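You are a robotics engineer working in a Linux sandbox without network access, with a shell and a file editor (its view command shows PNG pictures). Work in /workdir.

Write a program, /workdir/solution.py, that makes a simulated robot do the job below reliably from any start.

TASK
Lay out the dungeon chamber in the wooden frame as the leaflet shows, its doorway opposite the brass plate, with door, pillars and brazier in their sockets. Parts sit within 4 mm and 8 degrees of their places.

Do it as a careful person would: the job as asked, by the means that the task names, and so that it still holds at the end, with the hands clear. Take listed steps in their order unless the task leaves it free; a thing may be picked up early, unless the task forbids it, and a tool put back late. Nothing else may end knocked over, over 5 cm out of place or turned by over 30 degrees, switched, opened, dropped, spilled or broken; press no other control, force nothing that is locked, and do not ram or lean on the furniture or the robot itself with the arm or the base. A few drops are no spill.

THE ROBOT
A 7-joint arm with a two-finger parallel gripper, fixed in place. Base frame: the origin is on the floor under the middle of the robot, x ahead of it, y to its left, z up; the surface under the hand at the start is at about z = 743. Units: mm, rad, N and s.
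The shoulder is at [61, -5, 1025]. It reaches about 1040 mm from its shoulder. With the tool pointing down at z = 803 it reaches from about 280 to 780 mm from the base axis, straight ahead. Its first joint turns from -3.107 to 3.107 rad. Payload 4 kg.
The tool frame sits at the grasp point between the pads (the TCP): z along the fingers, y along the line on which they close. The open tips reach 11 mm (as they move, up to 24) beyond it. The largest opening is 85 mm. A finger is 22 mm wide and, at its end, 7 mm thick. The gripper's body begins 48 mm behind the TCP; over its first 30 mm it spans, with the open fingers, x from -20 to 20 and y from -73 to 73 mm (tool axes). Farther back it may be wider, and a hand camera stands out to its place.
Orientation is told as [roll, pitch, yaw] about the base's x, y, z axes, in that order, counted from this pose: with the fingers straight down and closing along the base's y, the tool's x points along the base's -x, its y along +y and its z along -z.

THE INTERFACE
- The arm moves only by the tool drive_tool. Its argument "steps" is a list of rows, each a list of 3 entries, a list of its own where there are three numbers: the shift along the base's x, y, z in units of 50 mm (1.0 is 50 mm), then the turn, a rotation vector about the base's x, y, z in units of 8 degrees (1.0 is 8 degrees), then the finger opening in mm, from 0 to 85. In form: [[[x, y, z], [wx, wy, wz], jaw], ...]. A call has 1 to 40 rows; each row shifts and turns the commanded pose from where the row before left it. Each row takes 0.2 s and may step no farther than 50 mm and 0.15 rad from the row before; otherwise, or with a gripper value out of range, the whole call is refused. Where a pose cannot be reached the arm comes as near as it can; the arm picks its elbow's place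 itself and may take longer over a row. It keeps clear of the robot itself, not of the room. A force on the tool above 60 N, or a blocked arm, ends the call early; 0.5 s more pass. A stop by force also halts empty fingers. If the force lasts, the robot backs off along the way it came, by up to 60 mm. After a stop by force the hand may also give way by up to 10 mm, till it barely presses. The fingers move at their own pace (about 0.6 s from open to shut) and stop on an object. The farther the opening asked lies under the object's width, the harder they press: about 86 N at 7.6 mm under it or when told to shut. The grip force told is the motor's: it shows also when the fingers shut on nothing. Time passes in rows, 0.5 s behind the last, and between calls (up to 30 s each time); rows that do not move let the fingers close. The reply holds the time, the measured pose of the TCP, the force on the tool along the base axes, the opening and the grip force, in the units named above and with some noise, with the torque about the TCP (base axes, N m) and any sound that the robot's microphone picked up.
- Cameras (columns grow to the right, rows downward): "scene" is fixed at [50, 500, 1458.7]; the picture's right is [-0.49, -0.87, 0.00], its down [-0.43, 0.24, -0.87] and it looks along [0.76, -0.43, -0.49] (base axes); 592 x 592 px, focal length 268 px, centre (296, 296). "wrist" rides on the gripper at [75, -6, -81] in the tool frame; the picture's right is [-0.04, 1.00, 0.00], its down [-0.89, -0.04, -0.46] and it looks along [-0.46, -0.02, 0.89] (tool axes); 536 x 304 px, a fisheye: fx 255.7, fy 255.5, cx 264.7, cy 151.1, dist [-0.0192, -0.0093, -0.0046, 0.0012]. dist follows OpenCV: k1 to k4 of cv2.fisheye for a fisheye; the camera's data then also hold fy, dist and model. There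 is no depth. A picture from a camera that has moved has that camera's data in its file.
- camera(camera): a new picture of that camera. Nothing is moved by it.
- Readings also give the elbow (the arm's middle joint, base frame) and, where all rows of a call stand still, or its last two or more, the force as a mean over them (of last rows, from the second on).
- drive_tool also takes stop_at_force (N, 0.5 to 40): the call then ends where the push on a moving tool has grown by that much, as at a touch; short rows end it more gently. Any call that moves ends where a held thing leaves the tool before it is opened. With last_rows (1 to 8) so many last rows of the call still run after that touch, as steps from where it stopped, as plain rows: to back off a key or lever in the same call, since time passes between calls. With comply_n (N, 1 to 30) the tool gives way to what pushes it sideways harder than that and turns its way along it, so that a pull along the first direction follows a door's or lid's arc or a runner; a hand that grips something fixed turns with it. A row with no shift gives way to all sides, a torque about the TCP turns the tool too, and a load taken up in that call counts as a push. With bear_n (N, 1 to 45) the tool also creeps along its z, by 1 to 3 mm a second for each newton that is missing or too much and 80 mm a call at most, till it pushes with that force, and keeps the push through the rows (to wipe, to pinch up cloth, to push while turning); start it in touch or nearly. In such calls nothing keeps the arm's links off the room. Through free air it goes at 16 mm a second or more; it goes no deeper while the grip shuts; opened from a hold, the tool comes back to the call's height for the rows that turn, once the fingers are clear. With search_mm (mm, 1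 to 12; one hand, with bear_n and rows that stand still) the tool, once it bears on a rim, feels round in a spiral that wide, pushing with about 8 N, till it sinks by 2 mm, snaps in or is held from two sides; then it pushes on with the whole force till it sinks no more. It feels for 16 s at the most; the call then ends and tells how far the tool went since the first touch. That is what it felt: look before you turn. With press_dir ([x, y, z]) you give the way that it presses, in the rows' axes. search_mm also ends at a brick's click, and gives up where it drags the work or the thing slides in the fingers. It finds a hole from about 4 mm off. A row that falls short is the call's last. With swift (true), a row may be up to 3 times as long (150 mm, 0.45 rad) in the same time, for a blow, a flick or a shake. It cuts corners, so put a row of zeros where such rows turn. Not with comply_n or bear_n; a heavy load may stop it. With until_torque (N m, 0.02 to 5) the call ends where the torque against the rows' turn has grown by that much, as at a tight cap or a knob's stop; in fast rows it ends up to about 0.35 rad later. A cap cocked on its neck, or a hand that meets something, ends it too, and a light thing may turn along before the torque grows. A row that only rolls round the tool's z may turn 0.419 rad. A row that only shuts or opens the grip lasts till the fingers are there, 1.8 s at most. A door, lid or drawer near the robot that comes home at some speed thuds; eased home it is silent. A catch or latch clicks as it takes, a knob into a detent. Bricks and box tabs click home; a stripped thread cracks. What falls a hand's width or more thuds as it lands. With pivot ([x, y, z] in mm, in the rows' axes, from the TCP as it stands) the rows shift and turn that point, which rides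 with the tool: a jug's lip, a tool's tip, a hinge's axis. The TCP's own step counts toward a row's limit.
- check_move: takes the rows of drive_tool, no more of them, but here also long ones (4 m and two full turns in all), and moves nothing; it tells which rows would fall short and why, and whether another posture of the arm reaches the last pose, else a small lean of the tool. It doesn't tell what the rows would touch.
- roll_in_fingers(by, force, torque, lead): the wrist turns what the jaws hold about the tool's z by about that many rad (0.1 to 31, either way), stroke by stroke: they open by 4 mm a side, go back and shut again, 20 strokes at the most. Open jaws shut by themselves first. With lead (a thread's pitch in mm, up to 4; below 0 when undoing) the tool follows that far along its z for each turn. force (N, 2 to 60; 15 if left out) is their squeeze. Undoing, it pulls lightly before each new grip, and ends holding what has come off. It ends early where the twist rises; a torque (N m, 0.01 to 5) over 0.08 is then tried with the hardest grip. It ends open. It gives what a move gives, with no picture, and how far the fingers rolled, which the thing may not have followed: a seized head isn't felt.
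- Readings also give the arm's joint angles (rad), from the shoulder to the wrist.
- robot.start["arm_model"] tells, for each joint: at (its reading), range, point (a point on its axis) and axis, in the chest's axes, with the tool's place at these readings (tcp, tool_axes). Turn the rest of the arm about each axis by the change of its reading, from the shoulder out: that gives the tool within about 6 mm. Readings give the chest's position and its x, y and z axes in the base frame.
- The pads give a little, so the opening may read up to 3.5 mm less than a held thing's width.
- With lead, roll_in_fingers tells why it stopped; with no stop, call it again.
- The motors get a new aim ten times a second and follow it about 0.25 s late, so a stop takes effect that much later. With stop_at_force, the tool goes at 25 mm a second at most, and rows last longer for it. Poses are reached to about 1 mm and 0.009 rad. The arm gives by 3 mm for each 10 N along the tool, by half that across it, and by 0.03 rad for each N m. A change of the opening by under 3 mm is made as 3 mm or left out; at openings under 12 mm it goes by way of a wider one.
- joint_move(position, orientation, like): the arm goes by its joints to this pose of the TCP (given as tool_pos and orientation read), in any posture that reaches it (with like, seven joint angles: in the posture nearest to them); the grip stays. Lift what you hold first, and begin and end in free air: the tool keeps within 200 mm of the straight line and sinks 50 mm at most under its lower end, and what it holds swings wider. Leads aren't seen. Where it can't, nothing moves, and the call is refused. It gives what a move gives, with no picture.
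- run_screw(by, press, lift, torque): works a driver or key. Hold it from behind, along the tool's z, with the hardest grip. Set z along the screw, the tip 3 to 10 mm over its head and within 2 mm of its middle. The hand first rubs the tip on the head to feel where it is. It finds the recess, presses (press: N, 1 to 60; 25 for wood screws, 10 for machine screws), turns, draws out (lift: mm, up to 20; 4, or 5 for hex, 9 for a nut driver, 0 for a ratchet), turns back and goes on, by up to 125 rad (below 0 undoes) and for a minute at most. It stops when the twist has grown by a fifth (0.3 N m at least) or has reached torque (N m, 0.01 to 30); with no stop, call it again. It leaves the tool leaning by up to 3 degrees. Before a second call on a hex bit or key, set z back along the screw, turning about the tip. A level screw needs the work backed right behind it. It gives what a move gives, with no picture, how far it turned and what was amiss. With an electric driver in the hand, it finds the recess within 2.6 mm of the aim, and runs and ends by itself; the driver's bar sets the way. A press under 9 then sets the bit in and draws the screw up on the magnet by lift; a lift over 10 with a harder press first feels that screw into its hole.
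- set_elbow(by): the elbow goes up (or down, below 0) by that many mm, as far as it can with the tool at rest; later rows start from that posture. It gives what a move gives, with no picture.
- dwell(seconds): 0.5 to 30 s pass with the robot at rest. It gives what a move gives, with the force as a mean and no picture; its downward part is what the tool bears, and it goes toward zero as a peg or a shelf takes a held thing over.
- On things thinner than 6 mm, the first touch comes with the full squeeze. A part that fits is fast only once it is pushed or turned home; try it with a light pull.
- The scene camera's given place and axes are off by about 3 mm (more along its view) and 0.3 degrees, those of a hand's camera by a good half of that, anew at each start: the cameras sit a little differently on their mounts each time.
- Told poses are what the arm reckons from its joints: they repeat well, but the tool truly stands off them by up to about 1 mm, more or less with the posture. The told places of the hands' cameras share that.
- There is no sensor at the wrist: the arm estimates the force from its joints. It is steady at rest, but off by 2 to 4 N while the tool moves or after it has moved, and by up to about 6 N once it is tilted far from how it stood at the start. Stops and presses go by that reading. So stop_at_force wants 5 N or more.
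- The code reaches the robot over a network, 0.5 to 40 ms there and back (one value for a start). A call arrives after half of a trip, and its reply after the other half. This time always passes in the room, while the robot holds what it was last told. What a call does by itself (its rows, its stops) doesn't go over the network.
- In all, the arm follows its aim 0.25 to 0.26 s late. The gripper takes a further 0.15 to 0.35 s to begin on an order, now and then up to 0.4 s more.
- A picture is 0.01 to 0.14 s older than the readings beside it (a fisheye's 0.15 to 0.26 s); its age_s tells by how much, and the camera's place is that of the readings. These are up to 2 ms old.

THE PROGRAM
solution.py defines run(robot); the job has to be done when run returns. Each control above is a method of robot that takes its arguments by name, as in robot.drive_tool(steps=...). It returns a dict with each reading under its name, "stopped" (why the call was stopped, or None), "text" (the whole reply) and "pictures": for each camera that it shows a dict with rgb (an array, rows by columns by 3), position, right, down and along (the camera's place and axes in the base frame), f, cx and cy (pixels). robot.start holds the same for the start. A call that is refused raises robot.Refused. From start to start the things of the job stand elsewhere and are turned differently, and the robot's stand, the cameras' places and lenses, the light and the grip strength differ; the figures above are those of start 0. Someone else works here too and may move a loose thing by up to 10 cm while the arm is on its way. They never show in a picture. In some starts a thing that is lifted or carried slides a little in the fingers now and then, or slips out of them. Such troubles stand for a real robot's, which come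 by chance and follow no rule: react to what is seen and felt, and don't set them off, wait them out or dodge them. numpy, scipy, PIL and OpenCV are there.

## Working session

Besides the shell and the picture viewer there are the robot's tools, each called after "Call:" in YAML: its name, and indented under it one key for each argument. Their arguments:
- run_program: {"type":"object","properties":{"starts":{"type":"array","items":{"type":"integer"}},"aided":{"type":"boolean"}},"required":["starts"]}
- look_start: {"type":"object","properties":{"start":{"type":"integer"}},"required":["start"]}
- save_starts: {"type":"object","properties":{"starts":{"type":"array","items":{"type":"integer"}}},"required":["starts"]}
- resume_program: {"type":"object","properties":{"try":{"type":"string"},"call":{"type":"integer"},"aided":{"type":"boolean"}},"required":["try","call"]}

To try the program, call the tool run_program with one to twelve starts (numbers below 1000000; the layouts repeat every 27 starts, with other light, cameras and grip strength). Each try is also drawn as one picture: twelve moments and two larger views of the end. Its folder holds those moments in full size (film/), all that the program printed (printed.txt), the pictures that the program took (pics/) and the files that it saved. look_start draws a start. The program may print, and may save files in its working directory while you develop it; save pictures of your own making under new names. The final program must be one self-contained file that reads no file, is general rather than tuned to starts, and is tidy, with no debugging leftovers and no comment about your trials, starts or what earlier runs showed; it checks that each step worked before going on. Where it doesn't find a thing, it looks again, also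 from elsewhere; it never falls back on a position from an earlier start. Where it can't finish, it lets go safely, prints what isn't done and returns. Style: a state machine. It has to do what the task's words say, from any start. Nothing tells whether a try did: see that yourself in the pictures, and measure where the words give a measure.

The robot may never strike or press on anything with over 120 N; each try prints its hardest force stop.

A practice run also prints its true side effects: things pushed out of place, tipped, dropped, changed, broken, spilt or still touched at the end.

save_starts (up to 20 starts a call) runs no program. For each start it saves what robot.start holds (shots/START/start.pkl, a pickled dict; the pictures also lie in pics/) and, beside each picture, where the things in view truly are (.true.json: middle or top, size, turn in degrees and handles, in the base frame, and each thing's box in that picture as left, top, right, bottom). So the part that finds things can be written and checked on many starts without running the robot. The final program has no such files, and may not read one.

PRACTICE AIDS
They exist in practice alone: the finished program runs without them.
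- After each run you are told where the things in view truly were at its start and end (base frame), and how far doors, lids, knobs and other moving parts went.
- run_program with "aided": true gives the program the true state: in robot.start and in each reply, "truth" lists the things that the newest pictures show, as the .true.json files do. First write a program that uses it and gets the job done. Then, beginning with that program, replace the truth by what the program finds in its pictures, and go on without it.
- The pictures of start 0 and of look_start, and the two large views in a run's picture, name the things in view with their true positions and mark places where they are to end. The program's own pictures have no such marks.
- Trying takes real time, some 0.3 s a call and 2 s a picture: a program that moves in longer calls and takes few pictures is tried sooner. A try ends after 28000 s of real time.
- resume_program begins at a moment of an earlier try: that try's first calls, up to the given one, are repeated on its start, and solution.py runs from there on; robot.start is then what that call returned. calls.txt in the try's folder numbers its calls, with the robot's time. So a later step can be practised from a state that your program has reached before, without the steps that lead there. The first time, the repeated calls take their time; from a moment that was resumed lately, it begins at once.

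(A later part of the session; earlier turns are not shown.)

```bash
cd /workdir && cat src/c_vision.py src/d_search.py
```

```text
# ---------------------------------------------------------------- pictures

# For each material: log(red/green), log(blue/green), log(brightness against the table's), and their spreads.
MATERIALS = {
    "paving": (0.0, 0.04, -0.55, 0.06, 0.07, 0.55), "wall": (0.0, 0.03, -0.65, 0.06, 0.08, 0.5),
    "mat": (-0.03, 0.07, -0.6, 0.1, 0.12, 0.3), "iron": (0.03, 0.0, -1.3, 0.12, 0.2, 0.55),
    "sand": (0.05, -0.14, -0.2, 0.07, 0.11, 0.45), "wood": (0.24, -0.17, -0.75, 0.13, 0.2, 0.45),
    "brass": (0.17, -0.56, -0.4, 0.15, 0.3, 0.5), "flame": (0.52, -0.72, -0.65, 0.25, 0.36, 0.5),
    "red": (0.85, -0.05, -0.85, 0.4, 0.35, 0.7), "blue": (-0.27, 0.6, -0.7, 0.35, 0.3, 0.7),
    "water": (-0.9, 0.15, -0.7, 0.45, 0.2, 0.5), "paper": (0.02, -0.03, 0.1, 0.08, 0.09, 0.3),
    "ink": (0.01, 0.05, -0.8, 0.15, 0.15, 0.4)}
CHANNELS = {name: 8 + i for i, name in enumerate(MATERIALS)}
BORDER = 60
SHADOW = 20.0


def likeness(tones, material):
    model = np.array(MATERIALS[material], np.float32)
    return np.exp(-0.5 * (((tones - model[:3]) / model[3:]) ** 2).sum(-1))


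class View:
    """One picture with its camera."""

    def __init__(self, picture, mount=Pose(), in_the_way=()):
        self.rgb = np.ascontiguousarray(picture["rgb"], np.float32)
        self.told = Pose(np.stack([picture[k] for k in ("right", "down", "along")], 1), picture["position"])
        self.seat(mount)
        self.focal = np.array([picture["f"], picture.get("fy", picture["f"])])
        self.centre = np.array([picture["cx"], picture["cy"]]) - 0.5
        self.dist = np.r_[np.asarray(picture["dist"])[::-1], 1.0] if "dist" in picture else None
        labels, _ = ndimage.label(self.rgb.max(2) <= 2)
        corners = [k for k in labels[[0, 0, -1, -1], [0, -1, 0, -1]] if k]
        self.usable = ndimage.binary_erosion(~np.isin(labels, corners), iterations=4)
        self.clear, self.in_the_way = self.usable, []
        self.block(in_the_way)
        self.level = np.log(np.percentile(self.rgb[self.clear], 75, axis=0) + 8)
        self.cast = self.level - self.level.mean() - [0.1, 0.02, -0.12]
        self.grain = np.percentile(np.sqrt(np.abs(self.slopes()))[self.clear], 35)

    def seat(self, mount):
        """Corrects the camera's told place by how it really sits on its mount."""
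        self.pose = self.told @ mount

    def block(self, things):
        """Notes things that ride with the camera and hide part of this picture."""
        self.in_the_way += things
        self.clear = self.clear & ~self.outline(things)

    def project(self, points):
        q = (np.asarray(points) - self.pose.p) @ self.pose.R
        if self.dist is None:
            return self.centre + self.focal * q[..., :2] / np.maximum(q[..., 2:], 1e-3)
        r = norm(q[..., :2]) + 1e-9
        angle = np.minimum(np.arctan2(r, q[..., 2]), 1.5)
        return self.centre + self.focal * q[..., :2] * (angle * np.polyval(self.dist, angle ** 2) / r)[..., None]

    def covers(self, pixels):
        u, v = np.moveaxis(np.rint(pixels).astype(int), -1, 0)
        rows, columns = self.usable.shape
        return self.usable[v.clip(0, rows - 1), u.clip(0, columns - 1)]

    def colours(self, pixels):
        grid = pixels.reshape(len(pixels), -1, 2).astype(np.float32)
        found = cv2.remap(self.rgb, grid, None, cv2.INTER_CUBIC, borderMode=cv2.BORDER_REPLICATE)
        return found.reshape(pixels.shape[:-1] + (3,))

    def tones(self, colours):
        """Colours in the terms of MATERIALS, without the warm tint that the table lends to shade."""
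        t = (np.log(colours.clip(0) + 8) - self.level.mean() - self.cast).astype(np.float32)
        light = t.mean(-1)
        return np.stack([t[..., 0] - t[..., 1] + 0.05 * light, t[..., 2] - t[..., 1] - 0.12 * light, light], -1)

    def likeness_at(self, points, material):
        """How like the material each point looks. In the shadow of the fingers it may be darker by any amount."""
        tones = self.tones(self.colours(self.project(points)))
        for tips in self.in_the_way[:1]:
            shaded = tips.distance(points) < SHADOW
            tones[shaded, 2] = tones[shaded, 2].clip(MATERIALS[material][2])
        return likeness(tones, material)

    def slopes(self):
        """The colour gradient of each pixel, squared as a complex number."""
        smooth = cv2.GaussianBlur(2 * np.sqrt(self.rgb + 20), (0, 0), 0.8)
        dx, dy = (cv2.Sobel(smooth, cv2.CV_32F, *order, scale=0.125) for order in ((1, 0), (0, 1)))
        return ((dx + 1j * dy) ** 2).sum(2)

    def outline(self, things):
        mask = np.zeros(self.rgb.shape[:2], np.uint8)
        for thing in things:
            for solid in thing.shape.solids:
                points = np.vstack([solid.points, [(e[0] + e[1]) / 2 for e in solid.edges]])
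                pixels = np.rint(self.project(thing.to_room(points))).clip(-4000, 4000).astype(np.int32)
                cv2.fillConvexPoly(mask, cv2.convexHull(pixels), 1)
        return cv2.dilate(mask, np.ones((5, 5), np.uint8)) > 0

    def evidence(self, explained, blur):
        """Maps of edges in eight directions, of each material, and last of all that is not plain table."""
        slopes = self.slopes()
        fresh = self.clear & ~self.outline(explained)
        slopes = fresh * slopes / (np.abs(slopes) + (3 * self.grain) ** 2 + 0.02)
        maps = [cv2.GaussianBlur((slopes * np.exp(-0.25j * np.pi * k)).real, (0, 0), blur) for k in range(8)]
        tones = self.tones(cv2.GaussianBlur(self.rgb, (0, 0), 1))
        maps += [np.where(fresh, likeness(tones, material), 0.3) for material in MATERIALS]
        maps.append(cv2.GaussianBlur(np.abs(slopes) ** 2, (0, 0), 7))
        return np.pad((np.array(maps) * 100).astype(np.int8), ((0, 0), (BORDER, BORDER), (BORDER, BORDER)))


class Thing:
    """A shape at a place in the room."""

    def __init__(self, kind, shape, pose, scale):
        self.kind, self.shape, self.pose, self.scale = kind, shape, pose, scale

    def at(self, pose):
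        return Thing(self.kind, self.shape, pose, self.scale)

    def to_room(self, points):
        return self.pose(np.asarray(points) * self.scale)

    def to_own(self, points):
        return (np.asarray(points) - self.pose.p) @ self.pose.R / self.scale

    @property
    def middle(self):
        return self.to_room(self.shape.middle)

    @property
    def radius(self):
        return self.shape.radius * self.scale

    def distance(self, points):
        return self.shape.distances(self.to_own(points)).min(1) * self.scale

    def hides(self, points, eye, margin):
        sight = unit(points - eye)
        to_middle = self.middle - eye
        near = norm(to_middle - sight * (sight @ to_middle)[:, None]) < self.radius + margin
        hidden = np.zeros(len(points), bool)
        if near.any():
            hidden[near] = self.shape.hides(self.to_own(points[near]), self.to_own(eye), margin)
        return hidden


def in_sight(view, points, others):
    seen = view.covers(view.project(points))
    for other in view.in_the_way + list(others):
        seen &= ~other.hides(points, view.pose.p, 1.0)
    return seen


class EdgeMatch:
    """For each visible edge piece of a thing: how far off (pixels) the picture shows it, and how clearly."""

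    def __init__(self, view, thing, others, reach):
        shape = thing.shape
        index = shape.edges_seen(thing.to_own(view.pose.p))
        points = thing.to_room(shape.points[index])
        half = shape.spans[index] @ thing.pose.R.T * thing.scale / 2
        span = view.project(points + half) - view.project(points - half)
        keep = in_sight(view, points, others) & (norm(span) > 1.0)
        self.hidden_length = norm(span[~keep]).sum()
        self.index, self.points, span = index[keep], points[keep], span[keep]
        self.length, self.along = norm(span), unit(span)
        self.pixels = view.project(self.points)
        self.across = self.along[:, ::-1] * [1, -1]
        moved = view.project(self.points[:, None] + 0.1 * np.eye(3)) - self.pixels[:, None]
        self.gain = np.einsum("nkj,nj->nk", moved, self.across) / 0.1
        self.offset = self.contrast = self.weight = np.zeros(0)
        if keep.any():
            self._measure(view, span, shape.is_joint[self.index], reach)

    def _measure(self, view, span, is_joint, reach):
        steps = np.arange(-reach - 3, reach + 3.1, 0.5)
        along = np.linspace(-0.36, 0.36, 5)[:, None, None] * span[:, None, None]
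        profile = view.colours(self.pixels[:, None, None] + along + steps[:, None] * self.across[:, None, None]).mean(1)
        level = profile.mean(2)
        strength = norm(profile[:, 6:-4] - profile[:, 4:-6])
        before, here, after = level[:, :-10], level[:, 5:-5], level[:, 10:]
        valley = np.minimum(before, after) * 0.5 + (before + after) * 0.25 - here
        strength[is_joint] = valley[is_joint].clip(0)
        steps = steps[5:-5]
        relative = strength / np.sqrt(here.clip(0) + 20)
        peak = (strength[:, 1:-1] >= strength[:, :-2]) & (strength[:, 1:-1] > strength[:, 2:])
        merit = peak * (np.minimum(relative, 1.5 + 0.1 * relative) * np.exp(-(steps / reach) ** 2))[:, 1:-1]
        row, best = np.arange(len(span)), merit.argmax(1) + 1
        a, b, c = strength[row, best - 1], strength[row, best], strength[row, best + 1]
        self.offset = steps[best] + 0.25 * ((c - a) / np.maximum(2 * b - a - c, 1e-6)).clip(-1, 1)
        self.contrast = relative[row, best] * peak[row, best - 1]
        self.weight = self.contrast ** 2 / (self.contrast ** 2 + 0.5) * np.minimum(self.length / 8, 1)
        self.weight *= np.where(self.neighbours(self) > 1, 0.1, 1.0)

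    def neighbours(self, match):
        """For each piece: how many pieces of that match lie so close beside it that they blur into one."""
        between = match.pixels[None] - self.pixels[:, None]
        aside, ahead = (np.abs(np.einsum("ijk,ik->ij", between, way)) for way in (self.across, self.along))
        parallel = np.abs(self.across @ match.across.T) > 0.9
        return (parallel & (aside < 2.5) & (ahead < 0.3 * (self.length[:, None] + match.length))).sum(1)

    def pose_rows(self, about):
        return np.hstack([self.gain, np.cross(self.points - about, self.gain)])


def solve_robustly(rows, matches, reach, stiffness, moved):
    """One least-squares step, held back by springs, in which matches that stay far off lose their say."""
    offsets, weights = np.hstack([m.offset for m in matches]), np.hstack([m.weight for m in matches])
    step = np.zeros(len(moved))
    for width in reach * np.array([0.8, 0.56, 0.4, 0.4]):
        w = weights / (1 + ((offsets - rows @ step) / width) ** 2) ** 2
        step = np.linalg.solve(rows.T @ (rows * w[:, None]) + np.diag(stiffness ** 2),
                               rows.T @ (w * offsets) - stiffness ** 2 * moved)
    return step


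def fit(thing, views, others, freedom, reaches=(5, 3, 2, 2), about=None):
    """Moves a thing onto its edges in the pictures.

    freedom tells how far it may plausibly shift (mm) and turn (rad) along the axes of the pose 'about'.
    """
    about = about or Pose(p=thing.middle)
    axes = np.kron(np.eye(2), about.R)
    stiffness, moved = 0.7 / np.array(freedom), np.zeros(6)
    for reach in reaches:
        matches = [EdgeMatch(view, thing, others, reach) for view in views]
        rows = np.vstack([m.pose_rows(about.p) for m in matches]) @ axes
        step = solve_robustly(rows, matches, reach, stiffness, moved)
        moved += step
        thing = thing.at(thing.pose.turned(about.R @ step[3:], about.p).shifted(about.R @ step[:3]))
        about = about.shifted(about.R @ step[:3])
    return thing


def calibrate(frame, views, height_freedom, reaches):
    """Fits the frame's place and size together with the camera's seat on its mount, which it returns."""
    stiffness = 1 / np.r_[1.0, 1.0, 2.5, [0.0025] * 3, 10, 10, height_freedom, 0.3, 0.1]
    moved, mount = np.zeros(len(stiffness)), Pose()
    for view in views:
        view.seat(mount)
    for reach in reaches:
        matches = [EdgeMatch(view, frame, [], reach) for view in views]
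        rows = [np.c_[-m.pose_rows(view.pose.p) @ np.kron(np.eye(2), view.pose.R),
                      m.pose_rows(frame.pose.p)[:, [0, 1, 2, 5]],
                      ((m.points - frame.pose.p) * m.gain).sum(1) / frame.scale] for view, m in zip(views, matches)]
        step = solve_robustly(np.vstack(rows), matches, reach, stiffness, moved)
        moved += step
        mount = Pose(turn(moved[3:6]), moved[:3])
        frame.pose = Pose(turn_z(step[9]) @ frame.pose.R, frame.pose.p + step[6:9])
        frame.scale += step[10]
        for view in views:
            view.seat(mount)
    return mount


# ---------------------------------------------------------------- finding things

def agreement(thing, views, others, their_edges=None):
    """How well (0 to 1) the pictures show the thing at its pose.

    Given the others' edges in each view, the test is stricter: only those edges count that nothing but this thing
    explains, and a single picture counts for less.
    """
    edges, colours, weights = [], {}, []
    for view in views:
        match = EdgeMatch(view, thing, others, 3)
        if match.length.sum() < 40:
            continue
        clearness = match.contrast ** 2 / (match.contrast ** 2 + (3 * view.grain) ** 2 + 0.02)
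        allowed = np.maximum(0.8, 0.55 * norm(match.gain))
        if their_edges:
            clearness *= sum(map(match.neighbours, their_edges[view])) == 0
            clearness *= match.length.sum() / (match.length.sum() + match.hidden_length) * min(1, 0.7 * len(views))
        edges.append(np.average(clearness * np.exp(-(match.offset / allowed) ** 2), weights=match.length))
        weights.append(match.length.sum())
        index = thing.shape.spots_seen(thing.to_own(view.pose.p))
        index = index[in_sight(view, thing.to_room(thing.shape.spots[index]), others)]
        for material in set(thing.shape.spot_materials[index]):
            spots = thing.shape.spots[index[thing.shape.spot_materials[index] == material]]
            colours.setdefault(material, []).extend(view.likeness_at(thing.to_room(spots), material))
    if not edges or not colours:
        return 0.0
    colour = np.average([np.mean(c) for c in colours.values()], weights=[len(c) ** 0.5 for c in colours.values()])
    return np.average(edges, weights=weights) * min(1.0, 2.5 * colour) ** 0.5


def best_fit(guesses, views, others, freedom, about=None, their_edges=None):
    """Fits each guess; returns the agreement and the fit that the pictures bear out best, in doubt the first."""
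    results = []
    for guess in guesses:
        near = views_of(guess.middle, views, 4) or views[-1:]
        thing = fit(guess, near, others, freedom, (5, 4, 3, 2, 2), about)
        results.append((agreement(thing, near, others, their_edges), thing))
    return max(results, key=lambda entry: entry[0] + 0.03 * (entry is results[0]), default=(0.0, None))


def views_of(point, views, count):
    """The nearest views with a clear sight of the point."""
    def clear(view):
        pixel = view.project(point)
        return view.covers(pixel) and view.clear[round(pixel[1]), round(pixel[0])]
    return sorted(filter(clear, views), key=lambda view: norm(view.pose.p - point))[:count]


class Search:
    """Tries a thing at many places and turns against what the known things leave unexplained in some pictures."""

    def __init__(self, views, known, blur=1.0):
        self.views = views
        self.maps = {view: view.evidence(known, blur) for view in views}

    def busy(self, point):
        views = views_of(point, self.views, 3)
        levels = [self.maps[view][-1][tuple(np.rint(view.project(point))[::-1].astype(int) + BORDER)] for view in views]
        return np.median(levels) if levels else 0

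    def candidates(self, thing, middles, turns, step):
        """For a square of ten steps round each of the middles: the best score, and the thing as it stands for it."""
        shifts = step * np.array([(x - 4.5, y - 4.5, 0) for x in range(10) for y in range(10)])
        found = []
        for middle in middles:
            views = views_of(middle, self.views, 3)
            if views:
                scores = sum(self._scores(view, thing, middle, turns, shifts) for view in views) / (len(views) + 0.3)
                i, j = np.unravel_index(scores.argmax(), scores.shape)
                origin = middle + shifts[j] - turns[i] @ thing.shape.middle * thing.scale
                found.append((scores[i, j], thing.at(Pose(turns[i], origin))))
        return found

    def _scores(self, view, thing, middle, turns, shifts):
        shape, maps = thing.shape, self.maps[view]
        aspects = [shape.aspect(shape.middle + eye) for eye in (view.pose.p - middle) @ turns]
        edges, spots = (np.array(part) for part in zip(*aspects))
        place = turns.transpose(0, 2, 1) * thing.scale
        points = middle + (np.hstack([shape.points[edges], shape.spots[spots]]) - shape.middle) @ place
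        pixels = view.project(points)
        count = edges.shape[1]
        span = view.project(points[:, :count] + 0.1 * shape.spans[edges] @ place) - pixels[:, :count]
        direction = np.rint(np.arctan2(span[..., 0], -span[..., 1]) * 8 / np.pi).astype(int) % 8
        channel = np.hstack([direction, np.array([CHANNELS[m] for m in shape.spot_materials])[spots]])
        _, rows, columns = maps.shape
        cells = (np.rint(pixels).astype(int) + BORDER).clip(0, [columns - 1, rows - 1]) @ [1, columns]
        moves = np.rint(view.project(middle + shifts) - view.project(middle)).astype(int) @ [1, columns]
        values = maps.take((channel * rows * columns + cells)[..., None] + moves, mode="clip")
        return values[:, :count].mean(1, dtype=np.float32) + 0.4 * values[:, count:].mean(1, dtype=np.float32)


def likeliest(candidates, count):
    return [thing for _, thing in sorted(candidates, key=lambda entry: -entry[0])[:count]]


def square(middle, reach):
    return middle[:2] - reach, middle[:2] + reach


def lattice(low, high, pitch, z):
    xs, ys = (np.arange(low[i], high[i] + 1, pitch) for i in (0, 1))
    return np.array([(x, y, z) for x in xs for y in ys])


def yaws(first, last, count, rest=np.eye(3)):
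    return np.array([turn_z(angle) @ rest for angle in np.linspace(first, last, count, endpoint=False)])


def look_alikes(kind, pose):
    """All poses in which a part of that kind looks as it does in this one."""
    return [pose @ Pose(R) for R in yaws(0, 2 * np.pi, SYMMETRY[kind])]


def frame_candidates(search, scales, origins, turns, step):
    """For each size the pose that suits the frame best, the most likely first."""
    frames = [Thing("frame", SHAPES["frame"], Pose(), scale) for scale in scales]
    found = [search.candidates(frame, origins + frame.middle, turns, step) for frame in frames]
    return likeliest([max(entries, key=lambda entry: entry[0]) for entries in found if entries], len(scales))


def spot_frame(views, table, scales):
    """The frame's rough place, or None."""
    origins = lattice((400, -300), (820, 420), 60, table)
    return next(iter(frame_candidates(Search(views, [], 3.0), scales, origins, yaws(0, np.pi, 36), 6)), None)


def measure_frame(rough, views, height_doubt):
    """The frame's agreement, its exact place and size, and the camera's seat, from views all round it."""
    heights = rough.pose.p[2] + np.arange(-height_doubt, height_doubt + 1, 6)
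    origins = np.vstack([lattice(*square(rough.pose.p, 12), 24, z) for z in heights])
    turns = yaws(rough.pose.yaw - 0.1, rough.pose.yaw + 0.125, 9)
    results = [(0.0, None, Pose())]
    for frame in frame_candidates(Search(views, [], 1.5), np.arange(0.88, 1.13, 0.02), origins, turns, 2.4)[:5]:
        mount = calibrate(frame, views, height_doubt + 0.01, (5, 4, 3, 2, 2))
        results.append((agreement(frame, views, []), frame, mount))
    return max(results, key=lambda entry: entry[0])


def with_plate_in_front(frame, views, others):
    """The frame turned so that its brass plate lies toward -y; None if neither long side shows one."""
    brass = []
    for side in (-1, 1):
        spots = frame.to_room([(x, side * y, RIM) for x in range(-33, 34, 6) for y in (81, 84, 87)])
        tones = np.vstack([v.tones(v.colours(v.project(spots)))[in_sight(v, spots, others)] for v in views])
        brass.append(np.median(tones @ [-1, -1, 1]) if len(tones) else np.nan)
    if not abs(brass[0] - brass[1]) > 0.25:
        return None
    return frame if brass[0] > brass[1] else frame.at(frame.pose @ Pose(turn_z(np.pi)))


def find_leaflet(views, frame, table):
    """The room that the leaflet takes up on its stand, or None."""
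    search = Search(views, [frame], 5.0)
    found = []
    for scale in (0.93, 0.97, 1.01, 1.05):
        leaflet = Thing("leaflet", SHAPES["leaflet"], Pose(), scale)
        middles = lattice((820, -350), (1120, 450), 100, table + leaflet.middle[2])
        found += likeliest(search.candidates(leaflet, middles, yaws(-2.1, -1.0, 22), 10), 1)
    fitted = [fit(leaflet, views, [frame], [20, 20, 0.1, 0.001, 0.001, 0.1], (10, 7, 4, 3)) for leaflet in found]
    best = max(fitted, key=lambda leaflet: agreement(leaflet, views, [frame]), default=None)
    return best and Thing("leaflet", LEAFLET_STAND, best.pose, best.scale)


@functools.lru_cache(maxsize=None)
def resting_poses(kind):
    """The different ways in which a part can lie on a level top, over the origin; the upright one first."""
    shape = SHAPES[kind]
    points = np.random.default_rng(0).uniform(shape.low, shape.high, (20000, 3))
    centre = points[shape.distances(points).min(1) < 0].mean(0)
    hull = Solid(shape.corners)
    planes = hull.planes
    heights = -planes[:, :3] @ centre - planes[:, 3]
    areas = norm(np.cross(*np.diff(hull.triangles, axis=1).swapaxes(0, 1))) / 2
    rests = [Pose()]
    for i in np.argsort(heights):
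        down = planes[i, :3]
        balanced = (heights - heights[i] * planes[:, :3] @ down).min() > -0.01
        broad = areas[hull.normals @ down > 0.999].sum() > 0.42 * heights[i] ** 2
        new = all((yaws(0, 2 * np.pi, SYMMETRY[kind]) @ down @ rest.R[2]).min() > -0.94 for rest in rests)
        if balanced and broad and new:
            R = Rotation.align_vectors([-UP], [down])[0].as_matrix()
            rests.append(Pose(R, np.r_[-(R @ shape.middle)[:2], -planes[i, 3]]))
    return sorted(rests, key=lambda rest: rest.tilt)
```

```bash
cd /workdir && cat src/e_arm.py src/f_grasps.py; cat dev.py devtail.py mk.sh mkres.py tr.sh ts.sh ed.py
```

```text
# ---------------------------------------------------------------- the arm

TOOL_DOWN = np.diag([-1.0, 1.0, -1.0])
CAMERA_OUTWARD = np.diag([1.0, -1.0, -1.0])
LOWEST_JOINTS = np.array([-2.0, 0.1, -1.0, 0.2, -1.6, 0.25, -2.9])
HIGHEST_JOINTS = np.array([2.0, 2.1, 1.0, 2.45, 1.6, 2.0, 2.9])
TOUCH, PUSH = 6.0, 10.0
GIVE = 0.4  # mm for each newton


def hand_axes(heading, lean=0.0):
    """Tool axes with the camera on the side of the heading; with a lean above 0 the fingers point that way too."""
    return turn_z(heading) @ turn_y(-lean) @ CAMERA_OUTWARD


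def heading_and_tilt(axes):
    """Splits tool axes into a turn about the vertical and a tilt that follows it."""
    R = axes @ CAMERA_OUTWARD
    heading = np.arctan2(R[1, 0] - R[0, 1], R[0, 0] + R[1, 1])
    return heading, turn_vector(R @ turn_z(-heading))


class Arm:
    """Moves the tool and keeps the last readings."""

    def __init__(self, robot):
        self.robot = robot
        start = robot.start
        model = start["arm_model"]
        chest = Pose(np.array(start["chest axes"]).T, start["chest position"])
        joints = chest(model["point"])
        self.shoulder = np.r_[joints[0, :2], joints[1, 2]]
        self.upper_arm, self.forearm = norm(joints[3] - joints[1]), norm(joints[5] - joints[3])
        self.span = self.upper_arm + self.forearm - 12
        self.hand_length = norm(chest(model["tcp"]) - joints[5])
        self.jaw = min(85.0, start["width"])
        self._note(start)
        self.aim = self.pose

    def _note(self, reply):
        self.pose = Pose(Rotation.from_euler("xyz", reply["orientation"]).as_matrix() @ TOOL_DOWN, reply["tool_pos"])
        self.joints = np.array(reply["joint angles"])
        self.width = reply["width"]
        self.force = np.array(reply["force"])
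        self.stopped = bool(reply.get("stopped"))

    def wrist(self, pose):
        return pose.p - pose.R[:, 2] * self.hand_length - self.shoulder

    def bearing(self, pose):
        x, y, _ = self.wrist(pose)
        return np.arctan2(y, x)

    def posture(self, pose):
        """The joint angles for a pose within the arm's span, with the elbow up."""
        wrist, a, b = self.wrist(pose), self.upper_arm, self.forearm
        elbow = np.arccos(np.clip((wrist @ wrist - a * a - b * b) / (2 * a * b), -1, 1))
        shoulder = np.arctan2(norm(wrist[:2]), wrist[2]) - np.arctan2(b * np.sin(elbow), a + b * np.cos(elbow))
        R = (turn_z(self.bearing(pose)) @ turn_y(shoulder + elbow)).T @ pose.R
        return np.array([self.bearing(pose), shoulder, 0, elbow, -np.arctan2(R[1, 2], R[0, 2]),
                         np.arccos(np.clip(R[2, 2], -1, 1)), np.arctan2(R[2, 1], R[2, 0])])

    def reaches(self, pose):
        if norm(self.wrist(pose)) > self.span:
            return False
        joints = self.posture(pose)
        return bool(np.all((LOWEST_JOINTS < joints) & (joints < HIGHEST_JOINTS)))

    def is_twisted(self):
        return np.abs(self.joints - self.posture(self.pose))[:6].max() > 1.0

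    def untwist(self):
        """Takes the elbow-up posture at the present pose, if the joints can go there."""
        orientation = Rotation.from_matrix(self.pose.R @ TOOL_DOWN).as_euler("xyz")
        with contextlib.suppress(self.robot.Refused):
            self._note(self.robot.joint_move(position=self.pose.p.tolist(), orientation=orientation.tolist(),
                                             like=self.posture(self.pose).tolist()))
            self.aim = self.pose

    def eased(self, pose):
        """The pose, with the hand leaning outward as far as the arm's length requires."""
        for _ in range(10):
            wrist = self.wrist(pose)
            if norm(wrist) <= self.span:
                break
            lean = (norm(wrist) - self.span + 1) / self.hand_length
            pose = pose.turned(lean * unit(np.cross(wrist, UP)), pose.p)
        return pose

    def _wound_heading(self, pose, joints):
        """The pose's heading, counted on through as much of a turn as the joints have made."""
        roughly = self.bearing(pose) + joints[6] + joints[4] * np.cos(joints[5])
        return roughly + wrap(heading_and_tilt(pose.R)[0] - roughly)

    def line(self, goal):
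        """Poses on the straight way to the goal, turning the way that the last joint allows."""
        tilt, goal_tilt = heading_and_tilt(self.pose.R)[1], heading_and_tilt(goal.R)[1]
        heading = self._wound_heading(self.pose, self.joints)
        swing = self._wound_heading(goal, self.posture(goal)) - heading
        if abs(wrap(swing)) < 0.2 and norm(goal.p[:2] - self.pose.p[:2]) < 60:
            swing = wrap(swing)
        count = int(max(norm(goal.p - self.pose.p) / 40, (abs(swing) + norm(goal_tilt - tilt)) / 0.13)) + 1
        return [Pose(turn(tilt + (goal_tilt - tilt) * t) @ hand_axes(heading + swing * t),
                     self.pose.p + (goal.p - self.pose.p) * t) for t in np.arange(1, count + 1) / count]

    def follow(self, poses, pace=45.0, **options):
        """Drives through the poses, making up for what the last move missed; tells whether the last one was reached."""
        poses = [self.eased(pose) for pose in poses]
        rows = []
        for a, b in zip([self.aim] + poses, poses + poses[-1:]):
            shift, swing = b.p - a.p, turn_vector(b.R @ a.R.T)
            count = int(max(norm(shift) / pace, norm(swing) / 0.145)) + 1
            rows += count * [[(shift / count / 50).tolist(), (np.degrees(swing) / count / 8).tolist(), self.jaw]]
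        for first in range(0, len(rows), 40):
            reply = self.robot.drive_tool(steps=rows[first:first + 40], **options)
            self._note(reply)
            if self.stopped or "out of reach" in reply["text"]:
                self.aim = self.pose
                return False
        self.aim = poses[-1]
        if norm(self.pose.p - self.aim.p) > 2 and unit(self.pose.p - self.aim.p) @ self.force > 7:
            self.stopped = True
            return False
        too_small_to_mend = norm(turn_vector(self.aim.R @ self.pose.R.T)) < 0.007
        self.aim = Pose(self.aim.R if too_small_to_mend else self.pose.R, self.pose.p)
        return True

    def move(self, goal, **options):
        return self.follow(self.line(goal), **options)

    def descend(self, poses, pace=45.0):
        """Drives down through the poses; tells whether the way was free. The force is an estimate: it feels twice."""
        if self.follow(poses, pace, stop_at_force=TOUCH):
            return True
        rest = [pose for pose in poses[:-1] if pose.p[2] < self.pose.p[2]]
        return self.follow(rest + poses[-1:], pace, stop_at_force=TOUCH)

    def bear(self, force):
        """Pushes straight down with that force, and goes on doing so."""
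        self._note(self.robot.drive_tool(steps=self._still(5), bear_n=force, press_dir=[0, 0, -1]))
        self.aim = self.pose.shifted(-GIVE * force * UP)

    def back_off(self):
        self.move(self.pose.shifted(-40 * self.pose.R[:, 2]), pace=12)

    def set_jaw(self, opening):
        self.jaw = float(np.clip(opening, 0, 85))
        self._note(self.robot.drive_tool(steps=self._still(3)))

    def _still(self, count):
        return count * [[[0, 0, 0], [0, 0, 0], self.jaw]]


# ---------------------------------------------------------------- taking hold

# A place where a part can be pinched: its middle, the line on which the fingers close, the width there, how far the
# tips should go past it, and a cost. What costs ROUGH or more only serves to fetch a part nearer or to stand it up.
Grip = namedtuple("Grip", "point closing width depth cost")
# One way to use a grip; the hold is the hand's pose in the part's axes.
Grasp = namedtuple("Grasp", "hold width opening cost")
ROUGH = 10
X, Y, Z = np.eye(3)
ALL_ROUND = [turn_z(k * np.pi / 4) @ X for k in range(4)]


def banner_grips(m):
    return [Grip((-19 * m, 5, 34), X, 9.8, 20, 0), Grip((5 * m, 43.4, 34), Y, 10.6, 20, 2),
            Grip((-19 * m, -35, 34), X, 9.8, 20, ROUGH), Grip((0, -38, 4.5), X, 2 * SHORT, 12, ROUGH + 4),
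            Grip((0, 38, 4.5), X, 2 * SHORT, 12, ROUGH + 4)]


def slab_grips(*places):
    return [Grip((x, 0, 4.5), Y, 2 * SHORT, 12, ROUGH + 4) for x in places]


GRIPS = {
    "red": banner_grips(1),
    "blue": banner_grips(-1),
    "doorway": [Grip((34, 19, 34), Y, 9.8, 20, 0), Grip((36.6, 19, 34), X, 24.4, 18, ROUGH),
                Grip((-34, 19, 34), Y, 9.8, 20, 0), Grip((-36.6, 19, 34), X, 24.4, 18, ROUGH),
                Grip((0, -14, 4.5), Z, PAVING, 12, ROUGH), *slab_grips(0)],
    "dais": [Grip((0, 0, 22), Y, 29.8, 8, 0), Grip((0, 0, 22), X, 43.8, 8, 1), *slab_grips(38, -38),
             *[Grip((40 * m, 14 * n, 4.5), Z, PAVING, 12, ROUGH) for m in (1, -1) for n in (1, -1)]],
    "well": [Grip((-44, 0, 34), X, 9.8, 20, 0), Grip((6, 0, 22), Y, 34, 10.5, 2), *slab_grips(38, -38)],
    "stair": [Grip((20, 0, 28), Y, 32, 15, 0), Grip((33, 0, 35), X, 31.6, 3, ROUGH), *slab_grips(38, -38),
              *[Grip((-34, 14 * n, 4.5), Z, PAVING, 12, ROUGH) for n in (1, -1)]],
    "door": [Grip((0, 0, 44), Y, 9.7, 20, 0), Grip((0, 0, 28), X, 44, 16, ROUGH),
             Grip((0, 0, 29), Z, 58.2, 8, ROUGH + 8)],
    "pillar": [*[Grip((0, 0, z), line, 17.7, 19, cost) for line in (X, Y) for z, cost in ((51.8, 0), (5, ROUGH + 4))],
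               *[Grip((0, 0, 29), line, 14.7, 10, ROUGH + 4) for line in ALL_ROUND],
               Grip((0, 0, 28), Z, 56, 8, ROUGH + 8)],
    "brazier": [*[Grip((0, 0, 27), line, 22.9, 17, k % 2) for k, line in enumerate(ALL_ROUND)],
                *[Grip((0, 0, 6), line, 18, 8, ROUGH + 4) for line in (X, Y)],
                Grip((0, 0, 22.5), Z, 45, 8, ROUGH + 20)]}


def hand(pose, opening):
    return [Thing("fingers", fingers(round(opening)), pose, 1.0), Thing("hand", HAND_BACK, pose, 1.0)]


def clearance(things, others):
    """About how near (mm) any of the things comes to any of the others."""
    gaps = [first.distance(second.to_room(second.shape.points)).min()
            for a, b in itertools.product(things, others) if norm(a.middle - b.middle) < a.radius + b.radius + 20
            for first, second in ((a, b), (b, a))]
    return min(gaps, default=20.0)


def lowest(things):
    return min(thing.to_room(thing.shape.corners)[:, 2].min() for thing in things)


def highest(thing):
    return thing.to_room(thing.shape.corners)[:, 2].max()


def lowered(thing, level):
    """The thing, moved straight down or up till its lowest point is at that level."""
    return thing.at(thing.pose.shifted((level - lowest([thing])) * UP))


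def grasps(part):
    """Ways to take a part as it lies, the best first."""
    found, down = [], -part.pose.R[2]
    for grip, side in itertools.product(GRIPS[part.kind], (1, -1)):
        closing, width = side * grip.closing, grip.width * part.scale
        if abs(closing @ down) > 0.8:
            continue
        across = unit(np.cross(closing, down))
        upright = np.stack([across, closing, np.cross(across, closing)], 1)
        depths = np.linspace(2, grip.depth * part.scale, 5)
        for lean in np.arange(-7, 8) * 0.13:
            R = upright @ turn_y(lean)
            camera_dip = max(0, R[:, 0] @ down - 0.45)
            tilt_cost = 22 * abs(lean) + 10 * (closing @ down) ** 2 + 80 * camera_dip
            for depth, aside, room in itertools.product(depths, (0, 5, -5, 8, -8), (14, 7)):
                hold = Pose(R, part.scale * np.array(grip.point) + R @ [aside, 0, depth - tip_reach(width)])
                cost = grip.cost + tilt_cost + 8 * (1 - depth / depths[-1]) + abs(aside) + 14 - room
                found.append(Grasp(hold, width, width + room, round(cost, 2)))
    return sorted(found, key=lambda grasp: grasp.cost)


class Planner:
    """Chooses grasps that the arm reaches and that leave the hand clear of everything else."""

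    def __init__(self, arm, table, obstacles, seats, spots, failed_holds):
        self.arm, self.table, self.obstacles, self.seats, self.spots = arm, table, obstacles, seats, spots
        self.failed_holds = failed_holds
        self.reaches, self.has_room = map(functools.lru_cache(maxsize=None), (self._reaches, self._has_room))

    def _reaches(self, part, grasp):
        pose = part.pose @ grasp.hold
        return self.arm.reaches(pose.shifted(50 * UP)) and self.arm.reaches(pose)

    def _has_room(self, part, grasp):
        tips, back = hand(part.pose @ grasp.hold, grasp.opening)
        return (lowest([tips]) > self.table + 2 and lowest([back]) > self.table + 12
                and clearance([tips, back], [part]) > 1.5
                and clearance([tips], self.obstacles) > 1.5 and clearance([back], self.obstacles) > 12)

    def _untried(self, part, grasp):
        pose = part.pose @ grasp.hold
        return all(norm(pose.p - old.p) > 7 or norm(turn_vector(pose.R @ old.R.T)) > 0.2 for old in self.failed_holds)

    def suits(self, grasp, part, there, most_lean):
        return (there.pose.R[2] @ grasp.hold.R[:, 2] < -np.cos(most_lean)
                and self.reaches(part, grasp) and self._reaches(there, grasp) and self._untried(part, grasp)
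                and self.has_room(part, grasp) and self._has_room(there, grasp))

    def direct(self, part):
        """A grasp with which the part can go straight into one of the seats, and that seat's number; or None."""
        def twist(option):
            return sum(self.arm.posture(pose @ option[0].hold)[6] ** 2 for pose in (part.pose, self.seats[option[1]]))
        for _, equals in itertools.groupby(grasps(part), key=lambda grasp: grasp.cost):
            options = [(grasp, seat) for grasp in equals if grasp.cost < ROUGH for seat in range(len(self.seats))]
            for grasp, seat in sorted(options, key=twist):
                if self.suits(grasp, part, part.at(self.seats[seat]), 0.45):
                    return grasp, seat
        return None

    def stopover(self, part, least_gain=-0.8):
        """A grasp and a pose on the table, nearer or more upright, from which the part can go on; or None."""
        ways = grasps(part)
        for there in self._put_down(part, max(part.pose.tilt - least_gain, 0)):
            grasp = next((grasp for grasp in ways if self.suits(grasp, part, there, 0.95)), None)
            if grasp and (self.stopover(there, 0.3) if there.pose.tilt else not self.seats or self.direct(there)):
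                return grasp, there.pose
        return None

    def parking(self, part, grasp):
        """A pose on the table in which a part that is held with this grasp can be left; or None."""
        places = self._put_down(part, part.pose.tilt + 0.1)
        return next((there.pose for there in places if self.suits(grasp, there, there, 0.95)), None)

    def _put_down(self, part, most_tilt):
        """The part, in each way in which it can be put on a free spot."""
        rests = [max(look_alikes(part.kind, rest), key=lambda pose: pose.R[2] @ part.pose.R[2])
                 for rest in resting_poses(part.kind) if rest.tilt <= most_tilt]
        for rest, spot, eighths in itertools.product(rests, self.spots, (0, 1, -1, 2, -2, 3, -3, 4)):
            yield part.at(Pose(turn_z(part.pose.yaw + eighths * np.pi / 4), spot) @ Pose(rest.R, rest.p * part.scale))
import glob,pickle,json,sys,time
from PIL import Image
for f in sorted(glob.glob('/workdir/src/*.py')): exec(compile(open(f).read(),f,'exec'))
KIND={'terrain':'frame','arched':'door','stone':'pillar'}
def kind_of(t): w=t['name'].split()[0]; return KIND.get(w,w)
def true_things(truth,s=None):
    if s is None: s=[t for t in truth if kind_of(t)=='frame'][0]['size'][0]/232
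    return [Thing(kind_of(t),SHAPES[kind_of(t)],Pose(turn_z(np.radians(t['yaw'])),t['centre'][:2]+[t['foot_top_z'][0]+FRAME_BOARD*s*(kind_of(t)=='frame')]),s) for t in truth if kind_of(t)!='leaflet']
def grid(ims,w):
    ims=list(ims)
    while len(ims)%w: ims.append(ims[0]*0)
    return np.vstack([np.hstack(ims[i:i+w]) for i in range(0,len(ims),w)])
def save(im,f='pics/a.png'): Image.fromarray(np.clip(im,0,255).astype(np.uint8)).save('/workdir/'+f)
def overlay(v,things,centre=None,half=None,n=390,others=()):
    if centre is None: centre=things[0].middle
    if half is None: half=things[0].radius*1.1
    c=v.project(centre); k=n/(2*half*v.focal[0]/norm(centre-v.pose.p))
    U=np.stack(np.meshgrid(np.arange(n),np.arange(n)),-1); im=v.colours(c+(U-n/2)/k).clip(0,255).astype(np.uint8).copy()
    for t in things:
        m=EdgeMatch(v,t,[o for o in list(things)+list(others) if o is not t],2)
        for p,a,l,o,w in zip(m.pixels,m.across,m.length,m.offset,m.weight):
            d=a[::-1]*[1,-1]*l*.2
            cv2.line(im,tuple((((p-d-c)*k+n/2)*16).astype(int)),tuple((((p+d-c)*k+n/2)*16).astype(int)),(0,255,0) if abs(o)<.8 and w>0.01 else (255,0,255),1,cv2.LINE_AA,4)
    return im
def load_log(run):
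    L=pickle.load(open(f'/workdir/runs/{run}/log.pkl','rb')); V=[]
    for l in L:
        v=View(l['pic'],in_the_way=[Thing('fingers',fingers(round(l['w'])),Pose(*l['pose']),1)] if l['tag']!='scene' else []); v.tag=l['tag']; v.log=l; V.append(v)
    return V
RUNS=['007_start%d'%s for s in (0,1,3,5,6,34,35,9,38,10)]
_recs={}
def snap(run,call):
    """view + believed things at the first picture taken at or after that call"""
    if run not in _recs: _recs.clear(); _recs[run]=pickle.load(open(f'/workdir/runs/{run}/rec.pkl','rb'))[1],pickle.load(open(f'/workdir/runs/{run}/snaps.pkl','rb'))
    C,S=_recs[run]; s=[s for s in S if s['call']>call][0]; r=C[s['call']-1][2]
    v=View(r['pictures']['wrist'],Pose(*S[-1]['mount']),hand(Pose(*s['pose']),s['width'])[:1])
    if S[-1]['cast'] is not None: v.cast=S[-1]['cast']
    v.truth=r.get('truth'); v.snap=s; v.hand=Pose(*s['pose']); v.things={n:Thing(k,SHAPES[k],Pose(R,p),sc) for n,(k,R,p,sc) in s['things'].items()}
    return v
import re
def calls(run,pat): return [(int(re.search(r'call (\d+)',l).group(1)),re.search(r'\[(.*?)\]',l).group(1)) for l in open(f'/workdir/runs/{run}/trace.txt') if re.match(pat,l)]
def runs(*ns): return [p.split('/')[-2] for n in ns for p in sorted(glob.glob('/workdir/runs/%03d_start*/snaps.pkl'%n))]
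def job_at(run,call,name):
    """a Job with the believed scene at the first picture after that call"""
    v=snap(run,call); start=pickle.load(open(f'/workdir/runs/{run}/rec.pkl','rb'))[0]
    j=Job(type('R',(),dict(start=start))); c=j.scene; s=v.snap
    c.mount=Pose(*s['mount']); c.cast,c.table,c.scale,c.seated,c.things=s['cast'],s['table'],s['scale'],list(s['seated']),v.things; j.name=name
    return j,v
def pic(run,n,like,width):
    """view from a final-build run's saved picture; calibration from the dev run 'like' of the same start"""
    def load(n):
        d=json.load(open(f'/workdir/runs/{run}/pics/{n:03d}_wrist.json')); d['rgb']=np.array(Image.open(f'/workdir/runs/{run}/pics/{n:03d}_wrist.png').convert('RGB')); return d
    s=snap(like,30); cam=s.hand.inverse()@s.told; d=load(n); h=View(d).told@cam.inverse(); h=Pose(Rotation.from_matrix(h.R).as_matrix(),h.p)
    v=View(d,Pose(*s.snap['mount']),hand(h,width)[:1]); v.cast=s.cast; v.hand=h; v.things=s.things; v.snap=s.snap
    return v


# ======== DEV ONLY
import pickle, time as _time, traceback
np.set_printoptions(precision=1, suppress=True, linewidth=220)
_L = []
def _log(*a):
    _L.append(' '.join(str(x) for x in a))
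class _Rec:
    def __init__(s, r):
        s.r = r; s.start = r.start; s.Refused = r.Refused; s.calls = []; s.truth = r.start.get('truth'); s.clock = 0
    def __getattr__(s, n):
        def call(**k):
            x = getattr(s.r, n)(**k); s.calls.append((n, k, x)); s.clock = x.get('clock', s.clock)
            if n == 'camera': s.truth = x.get('truth')
            if x.get('stopped') and 'as much as was asked' not in str(x['stopped']) or 'out of reach' in x.get('text', ''): _log('   !! stop', len(s.calls), x['stopped'], 'OUT OF REACH' * ('out of reach' in x['text']))
            return x
        return call
_KIND = {'terrain': 'frame', 'arched': 'door', 'stone': 'pillar'}
def _kind(t): w = t['name'].split()[0]; return _KIND.get(w, w)
def _err(rec, th):
    T = [t for t in rec.truth or [] if _kind(t) == th.kind]
    if not T: return ''
    sh = th.shape; mid = th.to_room([0, 0, (sh.high[2] + (-FRAME_BOARD if th.kind == 'frame' else 0)) / 2])
    t = min(T, key=lambda t: norm(mid - t['centre'])); n = SYMMETRY.get(th.kind, 1)
    return 'err %s yaw %.1f tilt %.0f/%s' % (mid - t['centre'], np.degrees(wrap((th.pose.yaw - np.radians(t['yaw'])) * n) / n), np.degrees(th.pose.tilt), t['tilt'])
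_agreement = agreement; _q = []
def agreement(*a, **k):
    q = _agreement(*a, **k); _q.append(q or 0); return q
def _wrap(cls, name, after):
    f = getattr(cls, name)
    @functools.wraps(f)
    def g(self, *a, **k):
        ctx = after(self, *a, **k); next(ctx); r = f(self, *a, **k)
        try: ctx.send(r)
        except StopIteration: pass
        return r
    setattr(cls, name, g)
def _track(s, name, *a, **k):
    b = s.things.get(name); _q.clear(); r = yield; t = s.things.get(name)
    d = '' if b is None or t is None else 'd %s %s' % (s.arm.pose.R.T @ (t.pose.p - b.pose.p), np.degrees(s.arm.pose.R.T @ turn_vector(t.pose.R @ b.pose.R.T)))
    _log('     see', name, r, 'q%.2f' % max(_q + [0]), d, _err(s.arm.robot, t) if t else '')
def _follow(s, poses, *a, **k):
    r = yield
    if 'stop_at_force' in k or not r: _log('     move', k.get('stop_at_force', ''), r, 'stopped' * s.stopped, 'off', s.pose.p - poses[-1].p, 'F', s.force)
def _jaw(s, o):
    yield
    if abs(s.width - o) > .7: _log('     jaw %.1f -> %.1f' % (o, s.width), s.robot.calls[-1][2]['grip_force'])
_wrap(Scene, 'track', _track); _wrap(Scene, 'find', _track); _wrap(Scene, 'still_seated', _track); _wrap(Arm, 'follow', _follow); _wrap(Arm, 'set_jaw', _jaw)
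def _state(name):
    def f(s):
        _log('%s [%s] call %d t %.0f cpu %.0f' % (name.upper(), s.name, len(s.robot.calls), s.robot.clock, _time.process_time())); s.count[name] += 1
        yield
        if name == 'plan' and s.grasp and s.name in s.scene.things:
            _log('     cost %.1f width %.1f' % (s.grasp.cost, s.grasp.width), 'hold', s.grasp.hold.p, 'stopover', s.stopover and s.stopover.p, 'q', s.arm.posture(s.part.pose @ s.grasp.hold), 'tilt %.0f' % np.degrees(s.part.pose.tilt))
        if name == 'find_parts':
            T = s.robot.start.get('truth'); L = s.scene.things.get('leaflet'); _log('     scale %.3f' % s.scene.scale, T and '%.3f' % (T[0]['size'][0] / 232.8 / s.scene.scale), 'mount', s.scene.mount.p, 1000 * turn_vector(s.scene.mount.R), 'leaflet', L and L.middle, L and '%.0f' % np.degrees(L.pose.yaw))
        if name in ('lower', 'press', 'close_up') and s.scene.held: _log('     offset', s.offset(), 'F', s.arm.force, 'misses', *s.misses[-1:])
        if name == 'press' and s.misses and s.height() > 5: s.count['miss'] += 1
    return f
_names = [n for n, f in vars(Job).items() if callable(f)]
for _n in _names[_names.index('straighten'):]: _wrap(Job, _n, _state(_n))
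def run(robot):
    for c in ('scene', 'wrist'):
        if c not in robot.start['pictures']: robot.start['pictures'].update(robot.camera(camera=c)['pictures'])
    rec = _Rec(robot); job = Job(rec); job.count = Counter()
    try: job.run()
    except Exception: _log(traceback.format_exc()); print(traceback.format_exc()[-600:])
    finally:
        print({k: v for k, v in job.count.items() if k in ('approach', 'search', 'search_table', 'search_frame', 'lost', 'put_aside', 'miss', 'blocked', 'make_room') or k in ('survey', 'inspect', 'straighten') and v > 1}, 'cpu %.0f' % _time.process_time()); open('trace.txt', 'w').write('\n'.join(_L) + '\n')
        if not getattr(type(robot), 'replay', False): pickle.dump((rec.start, rec.calls), open('rec.pkl', 'wb')); pickle.dump(_snaps, open('snaps.pkl', 'wb'))
    return job
_snaps = []
def _tf(s, *a, **k):
    g = _track(s, 'frame'); next(g); r = yield
    try: g.send(r)
    except StopIteration: pass
_wrap(Scene, 'track_frame', _tf)
def _look(s):
    b = s.held; _q.clear(); v = yield
    if b: _log('     held q%.2f/%.2f' % ((_q + [0])[0], max(_q + [0])), 'd', s.held.pose(b.pose.inverse().p), np.degrees(turn_vector(s.held.pose.R @ b.pose.R.T)), _err(s.arm.robot, s.load(s.arm.pose)[0]))
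    _snaps.append(dict(call=len(s.arm.robot.calls), pose=(s.arm.pose.R, s.arm.pose.p), width=s.arm.width, mount=(s.mount.R, s.mount.p), cast=s.cast, table=s.table, scale=s.scale, seated=list(s.seated),
                       things={n: (t.kind, t.pose.R.copy(), t.pose.p.copy(), t.scale) for n, t in s.things.items()}))
_wrap(Scene, 'look', _look)
#!/bin/sh
cd /workdir; if [ "$1" = final ]; then cat src/*.py > solution.py; else cat src/*.py devtail.py $1 > solution.py; fi; python3 -B -c 'import solution' && echo built
"""python3 mkres.py RUN PART 'INJECT-dict'  -> builds solution.py that resumes before PART; prints the call number.
INJECT: {part name: [(where, (dx,dy,dz), rotvec), ...]}; where = 'here'|'seat'|(x,y); each entry is used up by one direct carry"""
import sys,os,pickle,re,base64
run,part=sys.argv[1:3]; inject=sys.argv[3] if len(sys.argv)>3 else '{}'
code='''
_INJECT = %s
_carry = Job.carry
@functools.wraps(_carry)
def _carry2(s):
    if _INJECT.get(s.name) and not s.stopover:
        where, d, rot = _INJECT[s.name].pop(0)
        pose = s.arm.pose if where == 'here' else s.above(0) if where == 'seat' else Pose(s.arm.pose.R, [*where, s.arm.pose.p[2]])
        pose = s.raised(pose.turned(rot, pose.p)); s.travel(pose.shifted(s.frame.pose.R @ d))
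        if d[2] < 0: s.arm.move(s.arm.pose.shifted(d[2] * UP), stop_at_force=TOUCH)
        j = s.arm.jaw; s.arm.set_jaw(j + 22); s.arm.set_jaw(j); _log('INJECTED DROP')
        if not s.holds(): return s.lost
    return _carry(s)
Job.carry = _carry2
''' % inject
if run!='-':
    start,C=pickle.load(open(f'runs/{run}/rec.pkl','rb')); S=pickle.load(open(f'runs/{run}/snaps.pkl','rb'))
    call=[int(re.search(r'call (\d+)',l).group(1)) for l in open(f'runs/{run}/trace.txt') if l.startswith(f'PLAN [{part}]')][0]
    s=[s for s in S if s['call']>call][0]; assert C[call-1][0]=='camera'
    st={k:v for k,v in start.items() if k not in('pictures','truth','text')}
    code+='''
import base64
_S, _ST = pickle.loads(base64.b64decode(%r))
_ainit = Arm.__init__
def _ainit2(s, robot):
    real = robot.start; robot.start = _ST; _ainit(s, robot); robot.start = real
    s._note(robot.dwell(seconds=0.5)); s.aim = s.pose; s.jaw = min(85, s.width)
Arm.__init__ = _ainit2
def survey(s):
    c = s.scene; c.mount = Pose(*_S['mount']); c.cast, c.table, c.scale, c.seated = _S['cast'], _S['table'], _S['scale'], _S['seated']
    c.things = {n: Thing(k, SHAPES[k], Pose(R, p), sc) for n, (k, R, p, sc) in _S['things'].items()}
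    return s.next_step
Job.survey = survey
''' % base64.b64encode(pickle.dumps((s,st)))
    print('resume',run,'at call',call)
open('extra.py','w').write(code); os.system('./mk.sh extra.py')
#!/bin/sh
# tr.sh RUN [from-pattern] : compact trace
awk -v p="${2:-.}" '$0~p{f=1} f' runs/$1/trace.txt | grep -v -E "move|jaw|held q0.00" | awk '/^[A-Z]/{printf "\n%s",$0; next}{printf " |%s",$0}' | sed -E 's/  */ /g; s/ d \[[^]]*\] \[[^]]*\]//g; s/ t [0-9]+ cpu/ cpu/; s/ misses$//' | cut -c1-${3:-200}
#!/bin/sh
./tr.sh $1 "${2:-.}" 400 | grep -E "^(SEARCH|PLAN|PRESS|INSPECT|PUT|LOST|GIVE|Trace)" | sed -E 's/hold \[[^]]*\]//; s/ q \[[^]]*\]//; s/ F \[.*//; s/see [a-z ]*//; s/stopover None//; s/ banner//; s/ tile//' | cut -c1-120
def sub(f,*pairs):
    p='/workdir/src/'+f if '/' not in f else f; s=open(p).read()
    for a,b in zip(pairs[::2],pairs[1::2]):
        assert s.count(a)==1,(f,s.count(a),a); s=s.replace(a,b)
    open(p,'w').write(s)
def between(f,a,b,new):
    p='/workdir/src/'+f; s=open(p).read(); assert s.count(a)==1,(f,s.count(a),a); i=s.index(a); j=s.index(b,i+1) if b else len(s)
    open(p,'w').write(s[:i]+new+s[j:])
```

```bash
cd /workdir && ./tr.sh 040_start19 "APPROACH .well" 220 | head -24; echo; echo ----; ./tr.sh 040_start44 "APPROACH .doorway" 240 | head -16; cat t20.py
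```

```text
APPROACH [well tile] call 184 cpu 143 | see well tile True q0.79 err [-1.5 0.1 0.1] yaw 0.1 tilt 0/0
TAKE [well tile] call 187 cpu 144 | see well tile True q0.85 err [-2. 0. 0.3] yaw 0.1 tilt 0/0
INJECTED DROP
LOST [well tile] call 194 cpu 144
SEARCH [well tile] call 194 cpu 144 | see well tile False q0.49 | see left pillar True q0.57 err [-1.3 0.5 0.3] yaw -0.3 tilt 0/0
SEARCH_TABLE [well tile] call 200 cpu 174 | see well tile False q0.49 
SEARCH_TABLE [well tile] call 215 cpu 221 | see well tile False q0.49 
SEARCH_TABLE [well tile] call 230 cpu 273 | see well tile False q0.50 
SEARCH_TABLE [well tile] call 245 cpu 324 | see well tile False q0.50 
SEARCH_TABLE [well tile] call 260 cpu 371 | see well tile False q0.51 
SEARCH_TABLE [well tile] call 275 cpu 414 | see well tile False q0.49 
GIVE_UP [well tile] call 290 cpu 455

----

APPROACH [doorway tile] call 127 cpu 111 | see doorway tile True q0.58 err [ 0.3 -0.8 -2. ] yaw -0.3 tilt 0/0
TAKE [doorway tile] call 130 cpu 112 | see doorway tile True q0.68 err [-0.4 -1. -0.9] yaw -0.1 tilt 0/0
CARRY [doorway tile] call 133 cpu 112
AIM [doorway tile] call 135 cpu 112 | held q0.26/0.75 err [-0.8 -1. -0.6] yaw -0.5 tilt 0/0
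AIM [doorway tile] call 137 cpu 113 | held q0.37/0.72 err [-0.8 -0.5 -1. ] yaw -0.0 tilt 0/0
LOWER [doorway tile] call 138 cpu 114 | offset [-0. 1.1 -0.2] F [-0.6 -1.6 1.7]
LET_GO [doorway tile] call 140 cpu 114
CHECK [doorway tile] call 142 cpu 114 | see doorway tile True q0.63 err [-0.2 -0. -0.8] yaw -0.1 tilt 0/0
NEXT_STEP [doorway tile] call 143 cpu 114
PLAN [doorway tile] call 143 cpu 114 | cost 0.0 width 10.0 hold [34.8 19.4 38.8] stopover None q [-0.2 1. 0. 1.2 0. 1. -1. ] tilt 0
APPROACH [doorway tile] call 143 cpu 114 | see doorway tile True q0.78 err [ 0. 0.8 -0.8] yaw -0.1 tilt 0/0
TAKE [doorway tile] call 146 cpu 114 | see doorway tile True q0.74 err [-0. 1. -0.4] yaw -0.2 tilt 0/0
CARRY [doorway tile] call 149 cpu 114
AIM [doorway tile] call 151 cpu 114 | held q0.25/0.70 err [-0.2 -0.2 0.1] yaw -0.4 tilt 21/21
PUT_ASIDE [doorway tile] call 152 cpu 115
from dev import *
np.set_printoptions(precision=1,suppress=True)
for R,c in (('033_start189',394),('033_start197',396)):
    j,v=job_at(R,c,'brazier'); p=j.part
    near=[(n,round(float(clearance([p],[j.scene.things[n]])),1)) for n in STEPS if n!='brazier']; print([x for x in near if x[1]<19])
    for n in ('right pillar','stair tile'):
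        j.name=n; j.to_clear=["brazier",n]; ch=j.planner(j.part).stopover(j.part); print(' remove',n,ch and (ch[0].cost,ch[1].p))
        j.scene.things.pop(n); j.scene.seated.remove(n); j.name='brazier'; t=time.time(); ch=j.planner(p).stopover(p); print('   brazier',ch and (ch[0].cost,ch[0].width,ch[1].p,np.degrees(ch[1].tilt)),'%.0f s'%(time.time()-t))
```

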